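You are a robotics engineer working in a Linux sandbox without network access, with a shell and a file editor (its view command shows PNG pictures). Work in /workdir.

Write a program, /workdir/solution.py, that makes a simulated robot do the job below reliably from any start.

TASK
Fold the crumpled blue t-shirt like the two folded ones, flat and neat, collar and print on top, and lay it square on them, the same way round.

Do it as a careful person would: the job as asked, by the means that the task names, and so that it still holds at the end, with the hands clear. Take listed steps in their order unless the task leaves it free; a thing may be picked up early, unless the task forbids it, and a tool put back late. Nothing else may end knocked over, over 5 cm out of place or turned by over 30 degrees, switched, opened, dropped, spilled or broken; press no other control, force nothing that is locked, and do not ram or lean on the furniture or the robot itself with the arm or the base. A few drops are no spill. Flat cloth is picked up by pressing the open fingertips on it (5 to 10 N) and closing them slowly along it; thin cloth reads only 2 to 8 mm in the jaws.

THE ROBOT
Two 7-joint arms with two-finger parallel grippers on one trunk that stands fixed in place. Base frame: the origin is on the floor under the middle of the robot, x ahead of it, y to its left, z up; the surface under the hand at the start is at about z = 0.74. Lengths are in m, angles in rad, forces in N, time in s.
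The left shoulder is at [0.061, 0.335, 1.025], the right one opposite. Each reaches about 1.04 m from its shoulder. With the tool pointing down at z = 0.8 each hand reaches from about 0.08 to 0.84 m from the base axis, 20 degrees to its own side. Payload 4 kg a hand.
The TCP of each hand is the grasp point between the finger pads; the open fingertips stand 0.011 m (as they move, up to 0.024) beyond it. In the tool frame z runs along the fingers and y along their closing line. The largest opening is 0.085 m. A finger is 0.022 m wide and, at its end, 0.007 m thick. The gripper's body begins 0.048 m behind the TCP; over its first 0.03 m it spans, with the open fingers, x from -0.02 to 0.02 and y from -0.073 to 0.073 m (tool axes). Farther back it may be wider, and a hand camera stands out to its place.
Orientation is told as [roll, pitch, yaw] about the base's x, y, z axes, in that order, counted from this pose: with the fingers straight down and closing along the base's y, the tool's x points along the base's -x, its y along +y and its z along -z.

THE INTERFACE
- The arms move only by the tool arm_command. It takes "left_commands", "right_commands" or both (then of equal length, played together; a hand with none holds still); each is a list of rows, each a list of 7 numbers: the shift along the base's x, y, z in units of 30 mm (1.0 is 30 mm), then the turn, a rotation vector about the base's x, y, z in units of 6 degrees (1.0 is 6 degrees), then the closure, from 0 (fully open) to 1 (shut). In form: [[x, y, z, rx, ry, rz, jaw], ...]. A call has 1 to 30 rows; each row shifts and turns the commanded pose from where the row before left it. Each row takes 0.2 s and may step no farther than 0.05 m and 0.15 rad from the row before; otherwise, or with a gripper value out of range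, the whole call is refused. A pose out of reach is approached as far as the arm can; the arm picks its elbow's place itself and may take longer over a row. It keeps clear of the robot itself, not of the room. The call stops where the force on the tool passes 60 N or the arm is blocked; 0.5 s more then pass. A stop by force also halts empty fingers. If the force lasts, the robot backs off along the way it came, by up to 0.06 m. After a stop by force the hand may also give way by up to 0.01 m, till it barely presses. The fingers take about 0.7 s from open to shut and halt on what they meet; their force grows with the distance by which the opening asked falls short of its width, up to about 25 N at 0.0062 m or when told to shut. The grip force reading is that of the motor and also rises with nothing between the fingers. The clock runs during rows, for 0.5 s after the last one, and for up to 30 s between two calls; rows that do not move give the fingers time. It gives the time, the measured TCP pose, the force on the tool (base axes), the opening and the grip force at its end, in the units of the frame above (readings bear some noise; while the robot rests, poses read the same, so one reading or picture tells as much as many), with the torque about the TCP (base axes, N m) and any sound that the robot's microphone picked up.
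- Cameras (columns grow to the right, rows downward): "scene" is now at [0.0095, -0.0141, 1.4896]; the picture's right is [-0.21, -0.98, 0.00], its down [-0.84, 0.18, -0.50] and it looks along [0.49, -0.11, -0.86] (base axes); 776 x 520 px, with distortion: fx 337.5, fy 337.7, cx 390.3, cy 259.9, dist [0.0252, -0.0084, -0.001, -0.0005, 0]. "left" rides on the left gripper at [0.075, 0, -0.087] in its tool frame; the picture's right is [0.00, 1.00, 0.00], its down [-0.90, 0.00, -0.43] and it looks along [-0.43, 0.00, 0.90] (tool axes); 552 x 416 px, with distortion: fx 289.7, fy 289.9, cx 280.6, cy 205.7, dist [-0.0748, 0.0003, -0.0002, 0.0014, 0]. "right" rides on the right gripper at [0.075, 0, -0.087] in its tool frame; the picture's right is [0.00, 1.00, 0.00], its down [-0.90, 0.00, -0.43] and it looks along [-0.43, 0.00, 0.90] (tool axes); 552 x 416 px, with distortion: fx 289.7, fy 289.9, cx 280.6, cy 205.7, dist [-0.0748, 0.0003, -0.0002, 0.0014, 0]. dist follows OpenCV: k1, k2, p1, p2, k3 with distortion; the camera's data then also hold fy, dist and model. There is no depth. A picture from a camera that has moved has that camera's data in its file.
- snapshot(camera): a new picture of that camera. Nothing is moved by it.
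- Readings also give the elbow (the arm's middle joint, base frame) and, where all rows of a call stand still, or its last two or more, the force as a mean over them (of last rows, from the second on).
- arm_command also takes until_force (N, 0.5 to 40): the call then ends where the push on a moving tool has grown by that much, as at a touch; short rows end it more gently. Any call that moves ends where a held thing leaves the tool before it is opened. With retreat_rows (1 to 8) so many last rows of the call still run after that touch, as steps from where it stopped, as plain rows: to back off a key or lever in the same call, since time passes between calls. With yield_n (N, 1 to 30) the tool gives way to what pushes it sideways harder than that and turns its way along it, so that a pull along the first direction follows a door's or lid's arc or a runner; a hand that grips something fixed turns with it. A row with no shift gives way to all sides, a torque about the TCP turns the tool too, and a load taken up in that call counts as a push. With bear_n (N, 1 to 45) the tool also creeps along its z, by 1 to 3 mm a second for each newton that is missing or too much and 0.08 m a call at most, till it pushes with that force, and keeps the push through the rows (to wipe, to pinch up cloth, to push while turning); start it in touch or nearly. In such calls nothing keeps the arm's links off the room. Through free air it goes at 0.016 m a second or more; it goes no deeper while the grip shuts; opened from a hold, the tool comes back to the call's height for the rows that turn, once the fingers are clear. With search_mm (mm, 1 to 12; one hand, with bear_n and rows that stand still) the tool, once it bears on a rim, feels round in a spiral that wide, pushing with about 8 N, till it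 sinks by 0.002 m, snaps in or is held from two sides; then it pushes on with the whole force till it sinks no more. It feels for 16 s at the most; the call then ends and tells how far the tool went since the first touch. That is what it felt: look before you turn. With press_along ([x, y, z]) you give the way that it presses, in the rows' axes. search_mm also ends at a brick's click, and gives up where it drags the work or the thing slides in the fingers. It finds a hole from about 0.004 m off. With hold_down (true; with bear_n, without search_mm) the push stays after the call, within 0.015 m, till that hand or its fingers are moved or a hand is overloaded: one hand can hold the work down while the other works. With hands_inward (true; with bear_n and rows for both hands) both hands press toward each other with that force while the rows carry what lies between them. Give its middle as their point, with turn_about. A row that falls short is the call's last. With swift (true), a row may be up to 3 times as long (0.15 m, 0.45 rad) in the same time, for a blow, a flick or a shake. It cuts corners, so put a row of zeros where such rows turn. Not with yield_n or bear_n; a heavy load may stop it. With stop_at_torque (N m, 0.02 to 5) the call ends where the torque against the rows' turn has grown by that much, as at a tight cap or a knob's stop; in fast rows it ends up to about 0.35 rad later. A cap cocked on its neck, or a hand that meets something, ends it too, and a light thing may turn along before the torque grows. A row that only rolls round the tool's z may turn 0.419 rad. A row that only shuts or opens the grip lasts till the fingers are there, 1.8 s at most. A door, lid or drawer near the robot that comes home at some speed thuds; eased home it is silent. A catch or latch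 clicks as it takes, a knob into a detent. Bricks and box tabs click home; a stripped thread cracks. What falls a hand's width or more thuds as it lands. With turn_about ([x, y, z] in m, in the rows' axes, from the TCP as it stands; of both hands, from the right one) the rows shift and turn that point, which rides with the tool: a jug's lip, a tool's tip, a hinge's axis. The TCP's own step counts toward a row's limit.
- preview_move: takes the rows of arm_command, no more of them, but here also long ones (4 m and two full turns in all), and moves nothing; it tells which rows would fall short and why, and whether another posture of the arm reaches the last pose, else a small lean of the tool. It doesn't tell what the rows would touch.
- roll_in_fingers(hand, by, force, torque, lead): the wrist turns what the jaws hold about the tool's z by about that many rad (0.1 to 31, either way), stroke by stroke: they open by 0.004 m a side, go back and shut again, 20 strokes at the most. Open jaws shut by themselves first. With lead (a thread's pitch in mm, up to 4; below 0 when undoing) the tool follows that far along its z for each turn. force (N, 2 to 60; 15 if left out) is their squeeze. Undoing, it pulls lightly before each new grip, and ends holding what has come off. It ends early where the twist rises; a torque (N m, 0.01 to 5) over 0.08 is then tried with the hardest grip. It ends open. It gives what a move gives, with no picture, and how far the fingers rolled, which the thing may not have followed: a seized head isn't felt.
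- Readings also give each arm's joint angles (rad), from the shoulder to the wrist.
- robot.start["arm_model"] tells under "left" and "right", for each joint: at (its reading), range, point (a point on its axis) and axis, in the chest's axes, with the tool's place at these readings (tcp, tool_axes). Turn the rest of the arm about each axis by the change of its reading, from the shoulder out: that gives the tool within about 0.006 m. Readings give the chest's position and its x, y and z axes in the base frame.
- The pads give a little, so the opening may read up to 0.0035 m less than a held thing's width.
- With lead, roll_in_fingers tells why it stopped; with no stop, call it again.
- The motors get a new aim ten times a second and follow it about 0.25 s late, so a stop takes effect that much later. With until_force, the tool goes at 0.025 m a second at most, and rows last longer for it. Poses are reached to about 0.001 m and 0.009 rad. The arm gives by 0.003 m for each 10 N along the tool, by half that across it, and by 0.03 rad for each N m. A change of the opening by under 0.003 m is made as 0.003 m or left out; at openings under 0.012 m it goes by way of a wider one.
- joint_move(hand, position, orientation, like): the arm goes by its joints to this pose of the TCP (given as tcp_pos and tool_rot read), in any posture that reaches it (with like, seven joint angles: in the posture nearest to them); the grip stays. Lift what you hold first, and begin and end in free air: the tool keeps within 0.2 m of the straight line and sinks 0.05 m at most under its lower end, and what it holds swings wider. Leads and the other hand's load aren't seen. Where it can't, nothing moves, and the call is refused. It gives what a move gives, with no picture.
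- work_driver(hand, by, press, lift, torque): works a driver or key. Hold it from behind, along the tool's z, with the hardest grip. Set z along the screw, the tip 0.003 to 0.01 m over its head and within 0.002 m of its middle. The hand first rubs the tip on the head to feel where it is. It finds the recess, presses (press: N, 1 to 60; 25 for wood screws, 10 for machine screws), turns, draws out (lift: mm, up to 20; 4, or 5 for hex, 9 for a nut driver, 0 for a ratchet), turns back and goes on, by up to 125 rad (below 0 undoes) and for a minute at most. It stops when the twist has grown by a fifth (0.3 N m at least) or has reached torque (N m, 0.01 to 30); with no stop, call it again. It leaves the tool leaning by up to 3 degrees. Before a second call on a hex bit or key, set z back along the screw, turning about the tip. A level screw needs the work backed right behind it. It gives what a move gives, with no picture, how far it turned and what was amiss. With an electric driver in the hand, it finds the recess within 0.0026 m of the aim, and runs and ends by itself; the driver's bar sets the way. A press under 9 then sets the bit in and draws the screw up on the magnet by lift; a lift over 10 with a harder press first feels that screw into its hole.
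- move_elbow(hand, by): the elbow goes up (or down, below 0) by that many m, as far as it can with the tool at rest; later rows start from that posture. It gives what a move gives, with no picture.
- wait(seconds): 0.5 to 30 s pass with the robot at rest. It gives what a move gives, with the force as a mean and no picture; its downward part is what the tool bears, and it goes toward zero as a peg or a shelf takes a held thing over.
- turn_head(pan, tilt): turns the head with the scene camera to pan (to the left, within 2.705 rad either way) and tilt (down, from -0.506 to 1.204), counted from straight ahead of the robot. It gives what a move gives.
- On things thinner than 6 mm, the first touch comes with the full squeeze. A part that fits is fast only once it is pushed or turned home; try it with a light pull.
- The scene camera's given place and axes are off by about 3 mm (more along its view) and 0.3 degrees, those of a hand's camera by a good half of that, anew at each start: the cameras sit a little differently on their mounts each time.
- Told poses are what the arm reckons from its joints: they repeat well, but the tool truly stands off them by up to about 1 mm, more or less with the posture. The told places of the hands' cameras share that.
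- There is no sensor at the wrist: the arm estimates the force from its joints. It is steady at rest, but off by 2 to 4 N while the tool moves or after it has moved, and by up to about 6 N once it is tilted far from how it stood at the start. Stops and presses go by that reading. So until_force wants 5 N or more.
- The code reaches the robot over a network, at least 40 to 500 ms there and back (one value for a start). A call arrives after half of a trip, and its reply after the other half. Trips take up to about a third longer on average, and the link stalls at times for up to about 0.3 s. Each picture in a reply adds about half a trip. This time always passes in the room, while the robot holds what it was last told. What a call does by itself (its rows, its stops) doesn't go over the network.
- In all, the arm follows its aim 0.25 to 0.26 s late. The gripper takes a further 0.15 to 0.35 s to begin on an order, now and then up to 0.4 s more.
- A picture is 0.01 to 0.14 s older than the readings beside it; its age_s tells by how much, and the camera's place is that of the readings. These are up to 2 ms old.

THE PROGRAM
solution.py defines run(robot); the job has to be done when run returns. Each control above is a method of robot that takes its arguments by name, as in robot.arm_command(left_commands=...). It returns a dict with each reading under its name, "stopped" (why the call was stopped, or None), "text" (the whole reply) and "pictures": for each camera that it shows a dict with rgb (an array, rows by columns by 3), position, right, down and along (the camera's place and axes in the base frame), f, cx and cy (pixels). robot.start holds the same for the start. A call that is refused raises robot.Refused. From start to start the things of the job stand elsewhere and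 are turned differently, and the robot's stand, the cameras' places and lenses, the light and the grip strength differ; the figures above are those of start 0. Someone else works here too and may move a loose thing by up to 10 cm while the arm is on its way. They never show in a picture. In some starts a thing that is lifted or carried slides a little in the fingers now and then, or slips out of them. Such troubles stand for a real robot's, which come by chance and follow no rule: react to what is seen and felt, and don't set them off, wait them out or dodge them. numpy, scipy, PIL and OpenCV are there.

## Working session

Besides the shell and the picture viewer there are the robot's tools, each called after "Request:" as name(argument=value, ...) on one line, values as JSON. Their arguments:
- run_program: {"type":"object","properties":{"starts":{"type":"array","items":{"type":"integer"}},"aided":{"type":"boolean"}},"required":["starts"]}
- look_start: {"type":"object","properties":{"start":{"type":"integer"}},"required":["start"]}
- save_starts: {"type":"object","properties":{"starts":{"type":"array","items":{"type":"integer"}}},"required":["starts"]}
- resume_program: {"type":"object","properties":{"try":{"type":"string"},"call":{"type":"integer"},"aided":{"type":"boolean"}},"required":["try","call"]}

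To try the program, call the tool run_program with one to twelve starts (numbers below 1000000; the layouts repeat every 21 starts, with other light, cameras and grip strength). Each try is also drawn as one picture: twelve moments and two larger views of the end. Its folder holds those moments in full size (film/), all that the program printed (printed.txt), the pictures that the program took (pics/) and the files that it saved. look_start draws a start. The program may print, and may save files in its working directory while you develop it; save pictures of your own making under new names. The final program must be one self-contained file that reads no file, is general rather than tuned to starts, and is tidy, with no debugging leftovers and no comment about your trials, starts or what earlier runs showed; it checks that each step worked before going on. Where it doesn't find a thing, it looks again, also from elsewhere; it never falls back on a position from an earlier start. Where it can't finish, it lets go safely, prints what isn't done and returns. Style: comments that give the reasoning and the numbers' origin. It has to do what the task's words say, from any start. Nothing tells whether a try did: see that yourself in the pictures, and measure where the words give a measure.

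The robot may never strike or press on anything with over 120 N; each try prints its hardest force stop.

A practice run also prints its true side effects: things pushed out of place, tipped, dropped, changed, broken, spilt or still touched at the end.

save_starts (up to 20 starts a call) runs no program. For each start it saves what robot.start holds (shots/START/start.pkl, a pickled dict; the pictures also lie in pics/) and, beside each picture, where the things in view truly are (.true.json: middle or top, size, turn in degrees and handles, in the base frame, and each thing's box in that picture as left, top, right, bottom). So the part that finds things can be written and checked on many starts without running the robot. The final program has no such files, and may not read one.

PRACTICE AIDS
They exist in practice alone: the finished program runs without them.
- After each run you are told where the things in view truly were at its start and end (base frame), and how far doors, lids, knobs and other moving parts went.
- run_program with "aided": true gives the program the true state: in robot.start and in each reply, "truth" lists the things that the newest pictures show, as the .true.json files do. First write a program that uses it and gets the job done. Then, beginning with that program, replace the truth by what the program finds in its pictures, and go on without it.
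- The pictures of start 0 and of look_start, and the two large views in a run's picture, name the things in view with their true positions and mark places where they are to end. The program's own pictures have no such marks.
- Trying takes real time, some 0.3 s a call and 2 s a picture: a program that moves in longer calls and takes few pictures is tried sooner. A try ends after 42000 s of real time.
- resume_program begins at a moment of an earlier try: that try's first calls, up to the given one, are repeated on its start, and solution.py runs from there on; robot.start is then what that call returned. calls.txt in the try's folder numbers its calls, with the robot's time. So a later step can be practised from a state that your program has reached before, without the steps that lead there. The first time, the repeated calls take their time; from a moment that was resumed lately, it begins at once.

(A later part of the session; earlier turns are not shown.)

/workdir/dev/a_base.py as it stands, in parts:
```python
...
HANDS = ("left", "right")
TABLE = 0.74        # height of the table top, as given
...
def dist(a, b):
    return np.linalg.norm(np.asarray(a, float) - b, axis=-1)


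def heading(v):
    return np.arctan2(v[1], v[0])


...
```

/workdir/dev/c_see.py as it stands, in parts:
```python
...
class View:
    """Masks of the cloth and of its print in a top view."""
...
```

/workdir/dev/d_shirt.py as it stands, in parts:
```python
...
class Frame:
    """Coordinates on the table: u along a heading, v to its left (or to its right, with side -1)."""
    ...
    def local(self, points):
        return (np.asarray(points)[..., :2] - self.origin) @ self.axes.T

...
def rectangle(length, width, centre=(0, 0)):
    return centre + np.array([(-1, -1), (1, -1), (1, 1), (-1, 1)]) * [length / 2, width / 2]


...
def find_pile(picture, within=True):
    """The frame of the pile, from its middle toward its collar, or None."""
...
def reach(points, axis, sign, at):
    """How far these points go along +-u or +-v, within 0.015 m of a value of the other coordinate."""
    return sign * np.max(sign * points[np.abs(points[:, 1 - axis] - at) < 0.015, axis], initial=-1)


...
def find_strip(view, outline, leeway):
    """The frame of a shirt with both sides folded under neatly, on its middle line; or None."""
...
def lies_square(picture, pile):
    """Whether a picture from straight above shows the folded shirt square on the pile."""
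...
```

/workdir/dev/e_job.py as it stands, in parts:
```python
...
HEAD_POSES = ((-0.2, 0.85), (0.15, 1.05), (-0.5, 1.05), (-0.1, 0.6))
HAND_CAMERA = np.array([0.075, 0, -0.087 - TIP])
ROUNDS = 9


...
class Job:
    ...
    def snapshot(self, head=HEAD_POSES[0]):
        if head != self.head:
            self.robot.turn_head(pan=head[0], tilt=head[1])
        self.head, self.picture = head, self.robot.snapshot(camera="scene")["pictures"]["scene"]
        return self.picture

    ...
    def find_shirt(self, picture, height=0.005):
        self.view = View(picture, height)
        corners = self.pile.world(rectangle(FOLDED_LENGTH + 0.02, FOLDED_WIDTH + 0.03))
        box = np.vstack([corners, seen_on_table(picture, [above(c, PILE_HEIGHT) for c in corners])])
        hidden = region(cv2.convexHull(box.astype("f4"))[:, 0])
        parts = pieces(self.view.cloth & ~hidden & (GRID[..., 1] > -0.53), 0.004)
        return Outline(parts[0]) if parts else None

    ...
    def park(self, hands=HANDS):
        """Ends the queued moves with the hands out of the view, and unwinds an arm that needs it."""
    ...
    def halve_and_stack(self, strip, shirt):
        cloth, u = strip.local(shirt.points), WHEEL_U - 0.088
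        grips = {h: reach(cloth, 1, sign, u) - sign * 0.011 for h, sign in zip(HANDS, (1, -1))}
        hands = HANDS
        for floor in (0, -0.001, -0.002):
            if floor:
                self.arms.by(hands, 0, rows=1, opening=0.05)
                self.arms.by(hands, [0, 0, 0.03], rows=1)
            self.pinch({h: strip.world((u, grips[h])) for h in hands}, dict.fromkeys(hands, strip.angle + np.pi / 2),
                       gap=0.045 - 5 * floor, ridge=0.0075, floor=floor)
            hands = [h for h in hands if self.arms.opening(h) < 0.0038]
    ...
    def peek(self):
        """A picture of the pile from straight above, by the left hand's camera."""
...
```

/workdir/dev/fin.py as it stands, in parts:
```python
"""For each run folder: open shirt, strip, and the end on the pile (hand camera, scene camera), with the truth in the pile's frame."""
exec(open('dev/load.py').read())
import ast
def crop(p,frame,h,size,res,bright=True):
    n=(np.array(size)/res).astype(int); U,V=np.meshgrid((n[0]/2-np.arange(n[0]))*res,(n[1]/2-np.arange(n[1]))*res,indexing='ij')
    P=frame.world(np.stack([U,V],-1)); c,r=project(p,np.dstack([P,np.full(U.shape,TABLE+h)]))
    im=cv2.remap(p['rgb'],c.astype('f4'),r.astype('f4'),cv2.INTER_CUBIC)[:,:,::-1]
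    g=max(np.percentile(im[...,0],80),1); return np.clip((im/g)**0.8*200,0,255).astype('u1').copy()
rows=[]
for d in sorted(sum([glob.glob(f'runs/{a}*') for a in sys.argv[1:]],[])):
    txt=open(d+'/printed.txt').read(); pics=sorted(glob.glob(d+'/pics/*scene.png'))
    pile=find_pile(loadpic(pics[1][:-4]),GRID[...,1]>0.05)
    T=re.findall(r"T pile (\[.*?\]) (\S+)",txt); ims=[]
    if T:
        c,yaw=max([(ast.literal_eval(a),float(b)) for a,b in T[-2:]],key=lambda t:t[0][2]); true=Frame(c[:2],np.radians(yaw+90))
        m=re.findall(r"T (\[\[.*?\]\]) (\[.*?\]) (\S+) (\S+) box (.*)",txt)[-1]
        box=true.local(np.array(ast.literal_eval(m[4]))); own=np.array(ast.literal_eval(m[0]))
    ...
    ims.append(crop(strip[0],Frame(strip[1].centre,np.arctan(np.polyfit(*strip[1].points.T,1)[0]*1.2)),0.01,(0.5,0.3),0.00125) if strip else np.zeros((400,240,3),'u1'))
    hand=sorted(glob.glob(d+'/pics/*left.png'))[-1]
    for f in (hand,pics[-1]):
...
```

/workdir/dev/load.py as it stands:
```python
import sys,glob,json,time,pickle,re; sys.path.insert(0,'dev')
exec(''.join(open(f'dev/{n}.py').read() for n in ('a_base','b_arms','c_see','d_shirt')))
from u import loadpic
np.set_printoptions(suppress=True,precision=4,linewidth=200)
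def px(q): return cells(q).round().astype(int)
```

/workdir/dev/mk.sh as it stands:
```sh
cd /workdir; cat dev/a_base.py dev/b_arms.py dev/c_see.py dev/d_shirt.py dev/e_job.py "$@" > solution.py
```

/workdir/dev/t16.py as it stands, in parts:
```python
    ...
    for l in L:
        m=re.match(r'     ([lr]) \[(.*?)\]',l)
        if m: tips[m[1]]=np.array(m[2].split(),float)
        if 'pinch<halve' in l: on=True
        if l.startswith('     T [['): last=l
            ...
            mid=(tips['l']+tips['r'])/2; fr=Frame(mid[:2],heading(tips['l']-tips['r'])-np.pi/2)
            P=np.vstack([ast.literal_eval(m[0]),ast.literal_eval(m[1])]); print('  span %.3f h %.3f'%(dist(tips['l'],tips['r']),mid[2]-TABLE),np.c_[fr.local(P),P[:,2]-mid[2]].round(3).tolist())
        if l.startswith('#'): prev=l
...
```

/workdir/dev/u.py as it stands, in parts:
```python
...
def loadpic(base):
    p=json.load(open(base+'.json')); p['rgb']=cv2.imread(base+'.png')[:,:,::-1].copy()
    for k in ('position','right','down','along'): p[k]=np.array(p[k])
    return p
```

View /workdir/dev/m.jpg

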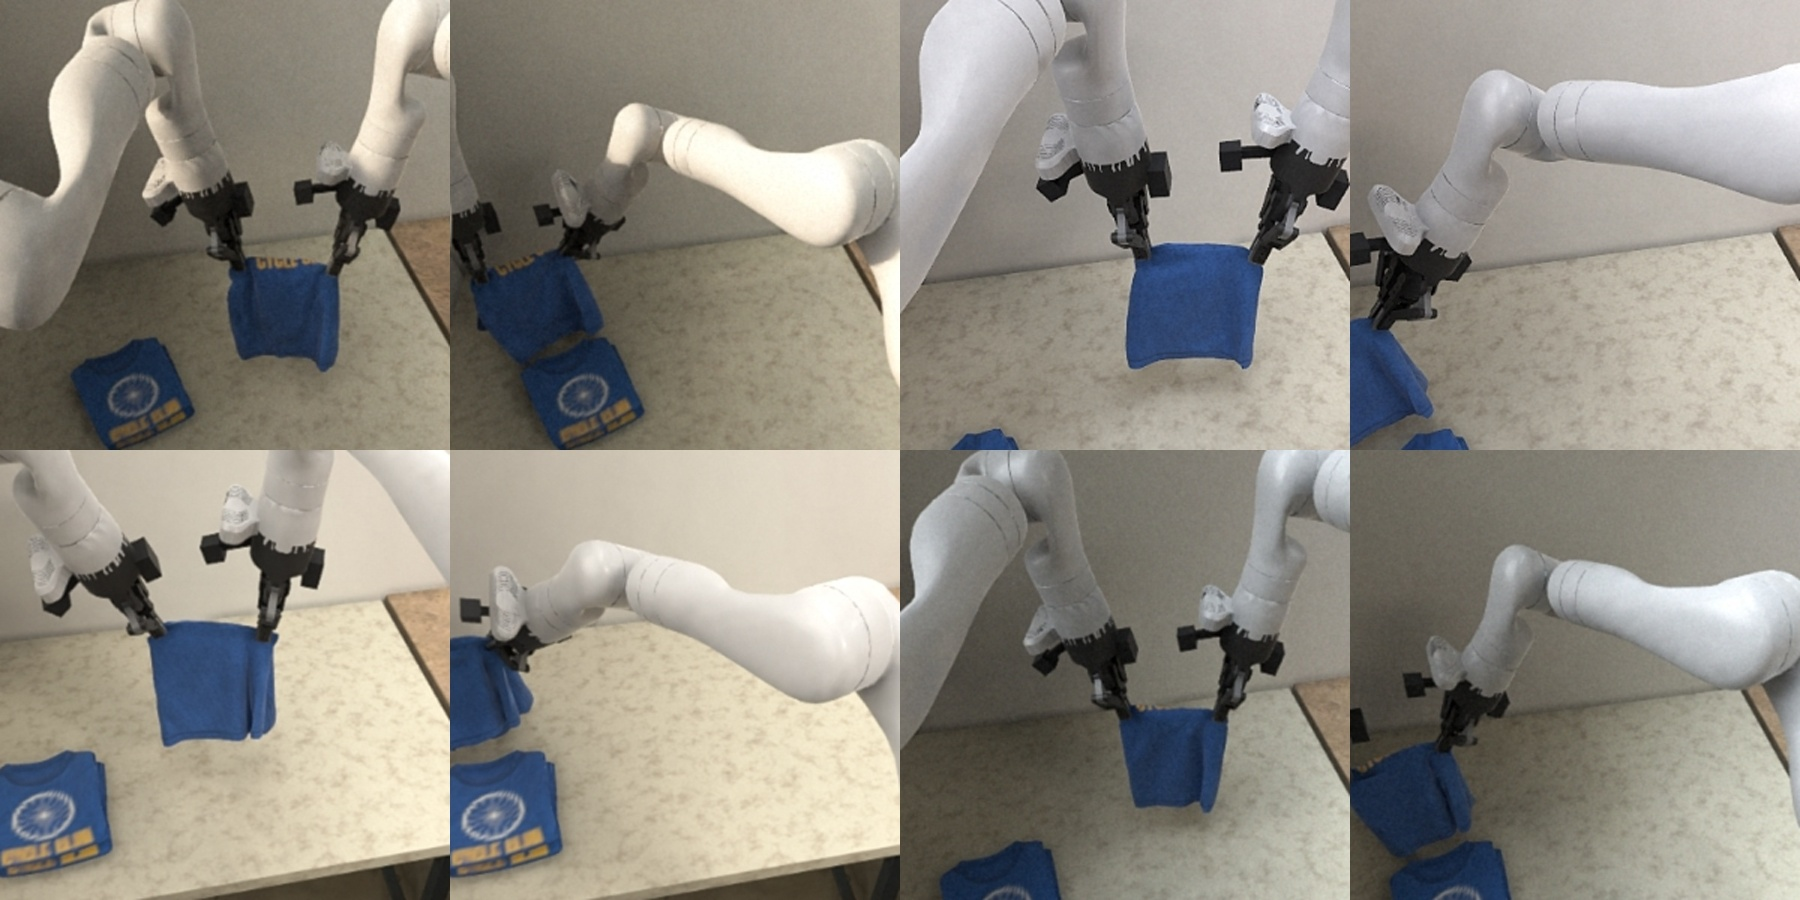

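View /workdir/runs/015_start18/film.png

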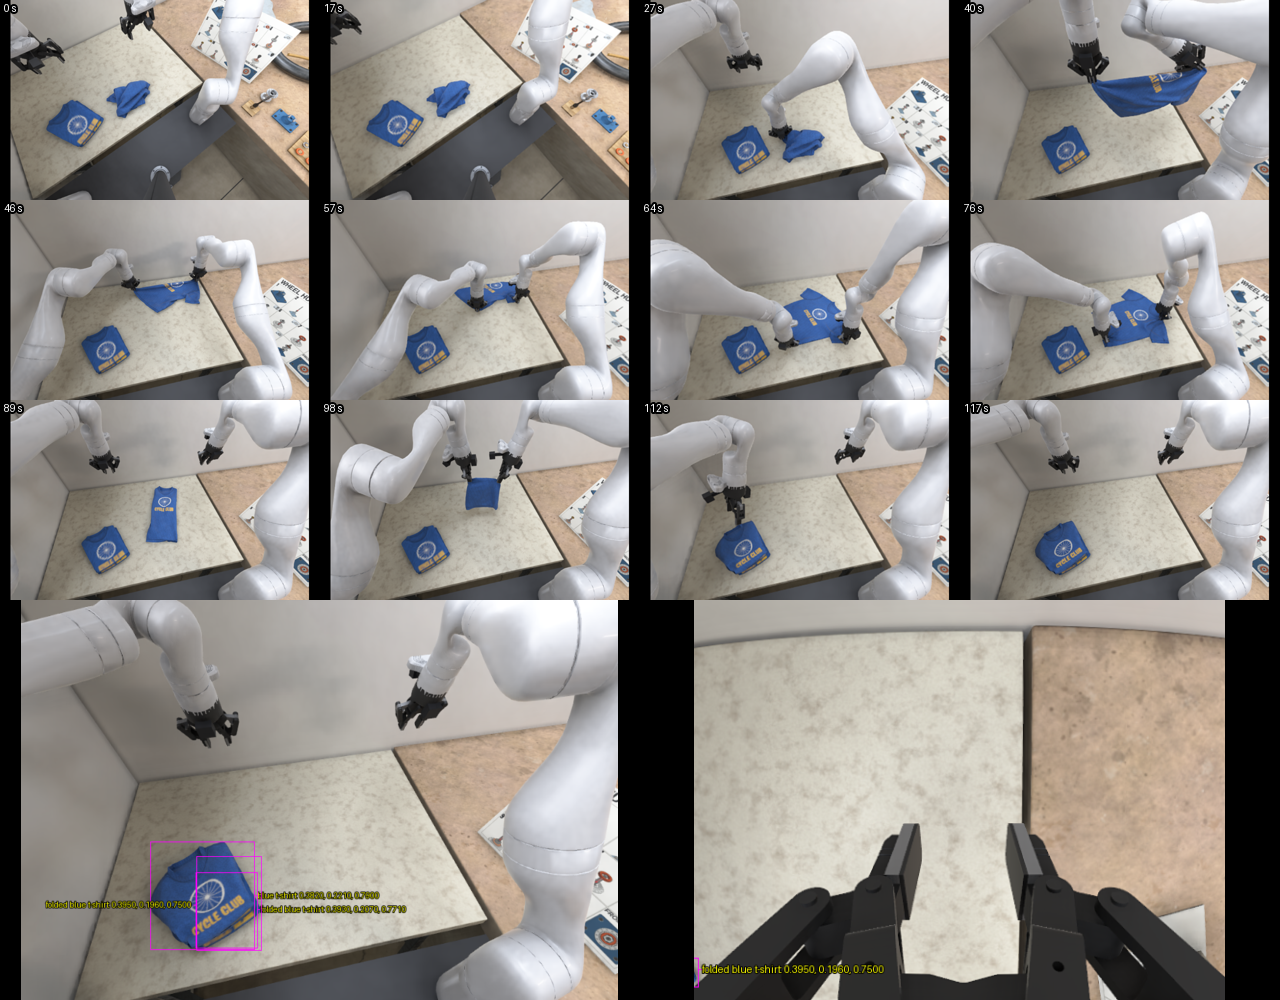

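```bash
cd /workdir; cat dev/y_resume.py; sed -n 18,27p runs/015_start18/calls.txt; grep -E "^pile " runs/015_start{18,5}/printed.txt | head -3
```

```text
FRONT = {0: 0.186, 12: 0.248, 19: 0.394, 5: 0.496}

def lay_by_hem(self):
    y = MIDDLE_Y
    end = max(self.front + 0.05, 0.36)
    self.carry((end + 0.2, y), 0.3, min(self.span() + 0.02, 0.26))
    self.carry((end + 0.38, y), 0.47, 0.255)
    self.play(HANDS)
    self.carry((end + 0.38, y), 0.47, 0.33, speed=0.05)
    self.arms.run(until_force=5)
    span = self.span() - 0.012
    print("hem span", span)
    self.snapshot()
    self.carry((end + 0.49, y), 0.46, span)
    self.carry((end + 0.47, y), 0.45, span, rows=2)
    self.carry((end + 0.05, y), 0.04, span)
    self.carry((end, y), 0.01, span, speed=0.2)
    self.play(HANDS)
    self.snapshot()
    self.let_go(HANDS)
    self.park()

def run(robot):
    global GAP_LIMIT
    job = Job(robot); job.front = FRONT[START]
    job.pile = find_pile(job.snapshot(), GRID[..., 1] > 0.08)
    print("pile", job.pile.origin)
    shirt = job.look(fresh=False)
    if START == 0:
        GAP_LIMIT = 0.06
        job.fold_second_side(find_body(job.view, shirt)[0], shirt)
        shirt = job.look()
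        job.halve_and_stack(find_body(job.view, shirt)[0], shirt)
    else:
        hem, sleeve = find_side(shirt)
        job.put_down(["right"])
        job.pinch_corners({"right": hem})
        lay_by_hem(job)
        shirt = job.look()
        find_body(job.view, shirt)
18 66.7 s snapshot
19 76.0 s arm_command
20 80.7 s arm_command
21 84.8 s arm_command
22 88.4 s arm_command
23 88.5 s snapshot
24 95.0 s arm_command
25 98.2 s arm_command
26 98.3 s snapshot
27 102.1 s arm_command
runs/015_start18/printed.txt:pile [0.396 0.212] 25.468715374751337 front 0.19199999999999906
runs/015_start18/printed.txt:pile now (array([0.396, 0.212]), np.float64(25.490929924143106))
runs/015_start18/printed.txt:pile now (array([0.396, 0.212]), np.float64(25.38740894084718))
```

```bash
cd /workdir; python3 - <<'EOF'
p='dev/e_job.py'; s=open(p).read()
s=s.replace("grips = {h: reach(cloth, 1, sign, u) - sign * 0.011 for h, sign in zip(HANDS, (1, -1))}","grips = {h: reach(cloth, 1, sign, u) - sign * FLAP_INSET for h, sign in zip(HANDS, (1, -1))}")
s=s.replace("ROUNDS = 9","ROUNDS = 9\nFLAP_INSET = 0.04")
open(p,'w').write(s)
EOF
cat > dev/y_resume.py <<'EOF'

FRONT = {k:f for f,ks in {.192:(0,1,10,11,15,18),.246:(9,12),.29:(2,3,6,7,8,13,14,17),.392:(4,16,19),.496:(5,)}.items() for k in ks}
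def setup(robot):
    job = Job(robot); job.front = FRONT[START]; job.head = HEAD_POSES[0]
    job.arms.wall = job.front + 0.7; job.far = min(job.arms.wall - 0.07, 0.98)
    job.pile = find_pile(job.snapshot()); print("pile", job.pile.origin)
    return job

def run(robot):
    job = setup(robot)
    thick = job.find_shirt(job.picture, 0.015)
    job.halve_and_stack(find_strip(job.view, thick, 400), thick)
    lies_square(job.peek(), job.pile)
    job.park(); job.snapshot()
EOF
sh dev/mk.sh; A=1 python3 dev/fake2.py 18 | grep -v lay_by | cut -c1-150 | head -14; sh dev/mk.sh dev/y_resume.py dev/z_debug.py
```

```text
18 side -1 pile [0.4  0.21] 25
    ['pinch', '<lambda>'] clear 0.191 []
side lay -1.0 ink 99 span 0.3006659275674582
    ['pinch', 'fold_sides'] clear 0.228 []
    ['fold_sides'] clear 0.059 []
    ['fold_sides'] clear 0.075 []
    ['park', 'fold_sides'] clear 0.05 []
   strip [ 0.38 -0.08]
    ['pinch', 'halve_and_stack'] clear 0.053 []
    ['halve_and_stack'] clear 0.054 []
    ['halve_and_stack'] clear 0.052 []
    ['halve_and_stack'] clear 0.048 []
    ['peek'] clear 0.054 []
18 side 1 pile [0.4  0.21] 25
```

Request:
resume_program(try="015_start18", call=22, aided=true)

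```text
start 18: the program ran to its end; ended at 121 s after 11 calls; force stops 0; side effects: none; picture: runs/016_start18/film.png
truly, at the start (base frame, m): blue t-shirt middle [0.357, -0.097, 0.765], its own corners (two of the hem, then the upper outer ends) [[0.293, -0.12, 0.742], [0.363, -0.121, 0.767], [0.31, -0.028, 0.741], [0.361, -0.177, 0.741]], the middle of its top edge [0.401, -0.006, 0.741], 21% lying open; folded blue t-shirt middle [0.398, 0.209, 0.771], turned -64.0 degrees; folded blue t-shirt middle [0.4, 0.198, 0.75], turned -66.0 degrees
truly, at the end (base frame, m): blue t-shirt middle [0.379, 0.22, 0.791], its own corners (two of the hem, then the upper outer ends) [[0.394, 0.335, 0.754], [0.47, 0.196, 0.785], [0.43, 0.277, 0.789], [0.446, 0.282, 0.783]], the middle of its top edge [0.509, 0.259, 0.789], 32% lying open; folded blue t-shirt middle [0.395, 0.208, 0.771], turned -64.0 degrees; folded blue t-shirt middle [0.397, 0.197, 0.75], turned -66.0 degrees
```

```bash
cd /workdir; cat > dev/res.py <<'EOF'
"""Resumed half folds: flap positions over time, and the end views."""
exec(open('dev/load.py').read())
import ast
exec(open('dev/fin.py').read().split('rows=[]')[0].split('import ast')[1])
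ims=[]
for d in sorted(sum([glob.glob(f'runs/{a}*') for a in sys.argv[1:]],[])):
    txt=open(d+'/printed.txt').read(); L=txt.split('\n'); tips={}; print(d); on=False; prev=''
    for l in L:
        m=re.match(r'     ([lr]) \[(.*?)\]',l)
        if m: tips[m[1]]=np.array(m[2].split(),float)
        if 'pinch<halve' in l: on=True
        if m and 'pinch<halve' in prev: print(l[:120])
        if l.startswith('     T [['): last=l
        if l.startswith('     T [[') and on or ('pinch<halve' in prev and l.startswith('     r')):
            m=re.findall(r"T (\[\[.*?\]\]) (\[.*?\]) (\S+) (\S+) box (.*)",last)[0]
            mid=(tips['l']+tips['r'])/2; fr=Frame(mid[:2],heading(tips['l']-tips['r'])-np.pi/2)
            P=np.vstack([ast.literal_eval(m[0]),ast.literal_eval(m[1])]); print('  span %.3f h %.3f'%(dist(tips['l'],tips['r']),mid[2]-TABLE),np.c_[fr.local(P),P[:,2]-mid[2]].round(3).tolist())
        if l.startswith('#'): prev=l
        if 'peek' in l: break
    print(*[l[:200] for l in L if l.startswith('packet') or '!!' in l or 'Setback' in l],sep='\n')
    T=re.findall(r"T pile (\[.*?\]) (\S+)",txt)
    c,yaw=max([(ast.literal_eval(a),float(b)) for a,b in T[-2:]],key=lambda t:t[0][2]); pile=Frame(c[:2],np.radians(yaw+90))
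    m=re.findall(r"T (\[\[.*?\]\]) (\[.*?\]) (\S+) (\S+) box (.*)",txt)[-1]
    box=pile.local(np.array(ast.literal_eval(m[4]))); own=np.array(ast.literal_eval(m[0]))
    print('  top',m[3],'neck',pile.local(np.array(ast.literal_eval(m[1]))).round(3),'box',box.round(3).tolist(),'own',np.c_[pile.local(own),own[:,2]-0.782].round(3).tolist())
    pics=sorted(glob.glob(d+'/pics/*scene.png')); hand=sorted(glob.glob(d+'/pics/*left.png'))[-1]; row=[]
    for f in pics[-3:-1]:
        p=loadpic(f[:-4]); b=View(p,0).blue; im=p['rgb'][...,::-1]; row.append(cv2.resize(im[60:340,120:480],(514,400),interpolation=cv2.INTER_CUBIC))
    for f in (hand,pics[-1]):
        im=crop(loadpic(f[:-4]),pile,0.06,(0.32,0.32),0.0008); cv2.rectangle(im,(200-118,200-143),(200+118,200+143),(0,0,255),1); row.append(im)
    row=np.hstack(row); cv2.putText(row,d[5:],(4,14),0,0.5,(0,0,255)); ims.append(row)
cv2.imwrite('dev/m.jpg',np.vstack(ims),[1,85])
EOF
python3 dev/res.py 016
```

```text
runs/016_start18
     l [ 0.57  -0.107  0.748] face 1.31 z -0.10,-0.40 F [-2.1, -1.4, 5.1] o 0.0043 35.6 elb [0.38 0.15 1.23]
     r [ 0.547 -0.182  0.749] face 1.30 z 0.14,0.49 F [1.0, -1.5, 8.3] o 0.0053 36.3 elb [ 0.36 -0.44  1.3 ]
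  span 0.078 h 0.008 [[-0.191, 0.025, -0.006], [-0.183, -0.046, -0.002], [0.142, 0.059, 0.007], [0.118, -0.058, -0.007], [0.233, 0.002, -0.003]]
  span 0.085 h 0.280 [[-0.018, 0.068, -0.182], [-0.018, -0.059, -0.172], [0.006, 0.021, -0.168], [-0.016, -0.002, -0.169], [0.029, -0.006, -0.227]]
  span 0.084 h 0.222 [[-0.025, 0.109, -0.167], [-0.03, -0.029, -0.169], [0.007, 0.035, -0.161], [-0.012, 0.044, -0.174], [0.017, 0.024, -0.22]]
packet u -0.121 0.123 v -0.093 0.116 overhang [0.011 0.023] wheel [ 0.003 -0.004]
  top 0.825 neck [ 0.125 -0.004] box [[0.102, -0.096], [0.072, 0.118], [-0.106, 0.093], [-0.112, -0.074]] own [[0.055, 0.115, -0.028], [0.062, -0.044, 0.003], [0.062, 0.047, 0.007], [0.078, 0.044, 0.001]]
```

View /workdir/dev/m.jpg

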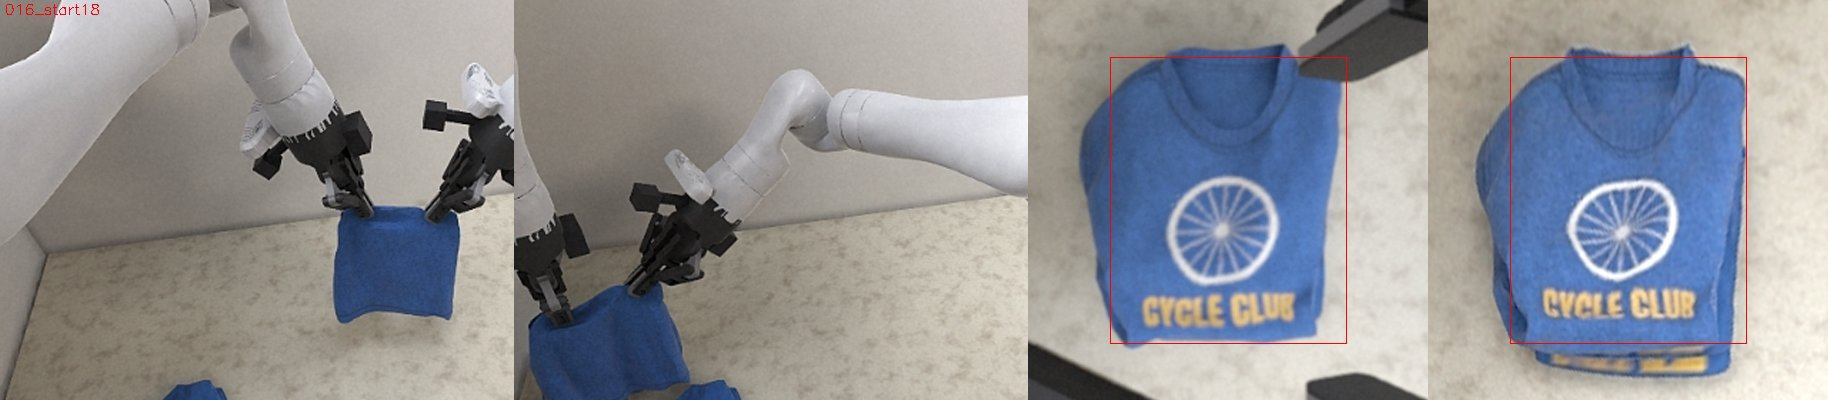

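```bash
cd /workdir; ls runs; for d in runs/009* runs/010* runs/011* runs/012* runs/013*; do echo "== $d"; grep -E "^#.*(pinch<(fold|halve)|halve_and_stack)" $d/printed.txt | cut -c1-80 | tr '\n' ';'; echo; done; python3 dev/t16.py 011 012 013 014 2>&1 | cut -c1-200
```

```text
002_start0
003_start0
003_start2
003_start3
003_start5
004_start0
004_start4
005_start0
005_start1
005_start10
005_start11
005_start2
005_start3
005_start4
005_start5
005_start6
005_start7
005_start8
005_start9
006_start1
006_start2
006_start4
006_start5
007_start0
007_start10
007_start4
007_start5
008_start12
008_start18
008_start19
008_start5
009_start0
009_start12
009_start19
009_start5
010_start12
011_start0
012_start10
012_start16
012_start3
012_start9
013_start10
013_start16
013_start5
013_start9
014_start10
014_start16
014_start5
014_start9
015_start13
015_start18
015_start5
015_start9
016_start18
== runs/009_start0

== runs/009_start12

== runs/009_start19

== runs/009_start5

== runs/010_start12

== runs/011_start0

== runs/012_start10
#32 [1522s t=117.6] arm_command play<pinch<halve_and_stack 14 ;#33 [1603s t=122.2] arm_command play<halve_and_stack<work 14 ;#34 [1644s t=124.3] arm_command play<halve_and_stack<work 6 ;#35 [1682s t=126.6] arm_command play<halve_and_stack<work 7 ;#36 [1687s t=None] snapshot snapshot<halve_and_stack<work  ;#37 [1771s t=131.4] arm_command play<halve_and_stack<work 16 ;#38 [1777s t=None] snapshot snapshot<halve_and_stack<work  ;#39 [1818s t=135.9] arm_command park<halve_and_stack<work 9 ;#40 [1820s t=None] snapshot snapshot<halve_and_stack<work  ;#41 [1823s t=137.8] arm_command peek<halve_and_stack<work 2 ;#42 [1824s t=None] snapshot peek<halve_and_stack<work  ;
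== runs/012_start16

== runs/012_start3
#32 [1326s t=102.3] arm_command play<pinch<halve_and_stack 14 ;#33 [1409s t=106.5] arm_command play<halve_and_stack<work 13 ;#34 [1448s t=108.7] arm_command play<halve_and_stack<work 5 ;#35 [1485s t=110.6] arm_command play<halve_and_stack<work 5 ;#36 [1487s t=None] snapshot snapshot<halve_and_stack<work  ;#37 [1569s t=114.5] arm_command play<halve_and_stack<work 14 ;#38 [1572s t=None] snapshot snapshot<halve_and_stack<work  ;#39 [1616s t=118.6] arm_command park<halve_and_stack<work 9 ;#40 [1617s t=None] snapshot snapshot<halve_and_stack<work  ;#41 [1619s t=119.8] arm_command peek<halve_and_stack<work 2 ;#42 [1620s t=None] snapshot peek<halve_and_stack<work  ;
== runs/012_start9
#32 [1467s t=114.0] arm_command play<pinch<halve_and_stack 14 ;#33 [1536s t=118.2] arm_command play<halve_and_stack<work 13 ;#34 [1563s t=120.1] arm_command play<halve_and_stack<work 5 ;#35 [1612s t=122.8] arm_command play<halve_and_stack<work 6 ;#36 [1615s t=None] snapshot snapshot<halve_and_stack<work  ;#37 [1680s t=126.7] arm_command play<halve_and_stack<work 14 ;#38 [1683s t=None] snapshot snapshot<halve_and_stack<work  ;#39 [1712s t=130.4] arm_command park<halve_and_stack<work 9 ;#40 [1713s t=None] snapshot snapshot<halve_and_stack<work  ;#41 [1715s t=132.0] arm_command peek<halve_and_stack<work 2 ;#42 [1716s t=None] snapshot peek<halve_and_stack<work  ;
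== runs/013_start10

== runs/013_start16
#50 [2787s t=187.3] arm_command play<pinch<fold_sides 12 ;
== runs/013_start5

== runs/013_start9

runs/011_start0
runs/012_start10
Traceback (most recent call last):
  File "/workdir/dev/t16.py", line 12, in <module>
    m=re.findall(r"T (\[\[.*?\]\]) (\[.*?\]) (\S+) (\S+) box (.*)",last)[0]
      ~~~~~~~~~~~~~~~~~~~~~~~~~~~~~~~~~~~~~~~~~~~~~~~~~~~~~~~~~~~~~~~~~~^^^
IndexError: list index out of range
```

```bash
cd /workdir; sed -i 's/ box (.\*)",last)/",last)/' dev/t16.py;  python3 dev/t16.py 012 014 2>&1 | cut -c1-200; grep -E "^#|T \[" runs/011_start0/printed.txt | cut -c1-220 | tail -30; grep -c . runs/010_start12/printed.txt
```

```text
runs/012_start10
  span 0.134 h 0.007 [[-0.205, -0.002, -0.005], [-0.195, -0.085, -0.003], [0.136, 0.046, 0.0], [0.086, -0.067, -0.006], [0.213, 0.017, 0.002]]
  span 0.136 h 0.290 [[-0.026, 0.054, -0.19], [-0.007, -0.073, -0.199], [-0.009, -0.01, -0.167], [-0.017, 0.06, -0.162], [0.039, 0.004, -0.205]]
  span 0.139 h 0.058 [[0.145, 0.058, -0.012], [0.168, -0.075, -0.013], [0.146, 0.006, -0.01], [0.122, 0.086, -0.003], [0.205, 0.038, -0.005]]
  span 0.601 h 0.290 [[-0.131, 0.397, -0.245], [-0.046, 0.292, -0.245], [-0.105, 0.353, -0.242], [-0.164, 0.412, -0.235], [-0.068, 0.41, -0.238]]
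runs/012_start16
runs/012_start3
  span 0.144 h 0.006 [[-0.214, 0.08, -0.004], [-0.194, -0.059, -0.004], [0.152, 0.023, -0.0], [0.122, -0.06, -0.005], [0.215, 0.005, -0.004]]
  span 0.149 h 0.290 [[-0.023, 0.085, -0.192], [0.004, -0.083, -0.19], [-0.003, -0.0, -0.161], [-0.007, 0.088, -0.178], [0.025, 0.013, -0.193]]
  span 0.149 h 0.058 [[0.152, 0.104, -0.034], [0.169, -0.093, -0.008], [0.144, 0.008, -0.009], [0.145, 0.096, -0.01], [0.201, 0.022, -0.015]]
  span 0.603 h 0.290 [[-0.117, 0.458, -0.268], [-0.089, 0.264, -0.242], [-0.119, 0.363, -0.241], [-0.122, 0.452, -0.243], [-0.063, 0.38, -0.247]]
runs/012_start9
  span 0.141 h 0.008 [[-0.187, 0.046, -0.006], [-0.187, -0.073, -0.003], [0.154, 0.022, 0.001], [0.089, -0.082, -0.007], [0.216, -0.009, -0.006]]
  span 0.144 h 0.288 [[-0.028, 0.102, -0.2], [-0.031, -0.079, -0.192], [0.016, -0.025, -0.178], [-0.019, 0.086, -0.164], [0.065, -0.03, -0.202]]
  span 0.146 h 0.057 [[0.156, 0.101, -0.026], [0.147, -0.077, -0.011], [0.174, -0.029, -0.006], [0.136, 0.087, -0.008], [0.22, -0.013, -0.003]]
  span 0.602 h 0.289 [[-0.173, 0.436, -0.257], [-0.142, 0.259, -0.244], [-0.126, 0.312, -0.239], [-0.191, 0.417, -0.24], [-0.086, 0.338, -0.239]]
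runs/014_start10
  span 0.182 h 0.004 [[-0.231, 0.046, -0.002], [-0.192, -0.05, 0.002], [0.129, 0.019, 0.006], [0.075, 0.005, -0.003], [0.205, -0.015, -0.002]]
  span 0.187 h 0.231 [[-0.014, 0.067, -0.221], [-0.014, -0.079, -0.18], [0.002, -0.006, -0.138], [0.003, 0.06, -0.102], [0.044, -0.018, -0.181]]
  span 0.186 h 0.057 [[0.209, 0.077, -0.008], [0.174, -0.084, -0.008], [0.145, 0.001, -0.007], [0.098, 0.064, -0.009], [0.188, -0.013, -0.008]]
runs/014_start16
  span 0.168 h 0.004 [[-0.19, 0.033, -0.002], [-0.172, -0.002, -0.002], [0.15, 0.044, 0.007], [0.079, -0.035, -0.003], [0.222, -0.005, -0.002]]
  span 0.173 h 0.231 [[-0.013, 0.092, -0.195], [-0.019, -0.078, -0.187], [0.006, -0.007, -0.164], [-0.016, 0.145, -0.138], [0.046, 0.013, -0.219]]
  span 0.173 h 0.056 [[0.183, 0.102, -0.028], [0.187, -0.072, -0.013], [0.166, -0.001, -0.007], [0.121, 0.142, -0.055], [0.22, 0.019, 0.005]]
runs/014_start5
runs/014_start9
  span 0.169 h 0.004 [[-0.222, 0.056, -0.002], [-0.219, -0.06, -0.0], [0.109, 0.04, 0.001], [0.067, -0.007, -0.003], [0.203, -0.012, -0.002]]
  span 0.175 h 0.231 [[-0.033, 0.112, -0.213], [-0.014, -0.086, -0.197], [-0.003, 0.021, -0.134], [-0.011, 0.097, -0.123], [0.032, 0.003, -0.179]]
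  span 0.176 h 0.057 [[0.194, 0.104, -0.049], [0.191, -0.092, -0.005], [0.132, 0.029, -0.01], [0.11, 0.097, -0.016], [0.186, 0.001, -0.003]]
Traceback (most recent call last):
  File "/workdir/dev/t16.py", line 20, in <module>
    cv2.imwrite('dev/m.jpg',np.vstack([np.hstack(ims[:2]),np.hstack(ims[2:])])[::1,::1])
                            ~~~~~~~~~^^^^^^^^^^^^^^^^^^^^^^^^^^^^^^^^^^^^^^^^^
ValueError: all the input array dimensions except for the concatenation axis must match exactly, but along dimension 1, the array at index 0 has size 2400 and the array at index 1 has size 7200
#1 [2s t=None] snapshot snapshot  
     T [[0.674, -0.001, 0.742], [0.533, -0.018, 0.744], [0.579, -0.336, 0.741], [0.786, -0.29, 0.75]] [0.554, -0.41, 0.742] 0.74 0.771
#2 [39s t=97.8] arm_command play<pinch<pinch_line 14 
#3 [102s t=101.0] arm_command play<fold_second_side 10 
#4 [108s t=None] snapshot snapshot<fold_second_side  
     T [[0.486, -0.003, 0.824], [0.526, -0.036, 0.743], [0.574, -0.341, 0.741], [0.472, -0.351, 0.783]] [0.422, -0.414, 0.858] 0.39 0.932
#5 [166s t=105.2] arm_command play<fold_second_side 9 
#6 [175s t=None] snapshot snapshot<fold_second_side  
     T [[0.596, 0.001, 0.744], [0.567, -0.026, 0.741], [0.608, -0.334, 0.741], [0.531, -0.331, 0.75]] [0.555, -0.411, 0.742] 0.45 0.782
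#7 [204s t=109.9] arm_command park<fold_second_side 9 
#8 [206s t=None] snapshot snapshot<look  
     T [[0.589, 0.001, 0.742], [0.567, -0.025, 0.741], [0.608, -0.335, 0.741], [0.53, -0.33, 0.75]] [0.552, -0.413, 0.742] 0.45 0.783
75
```

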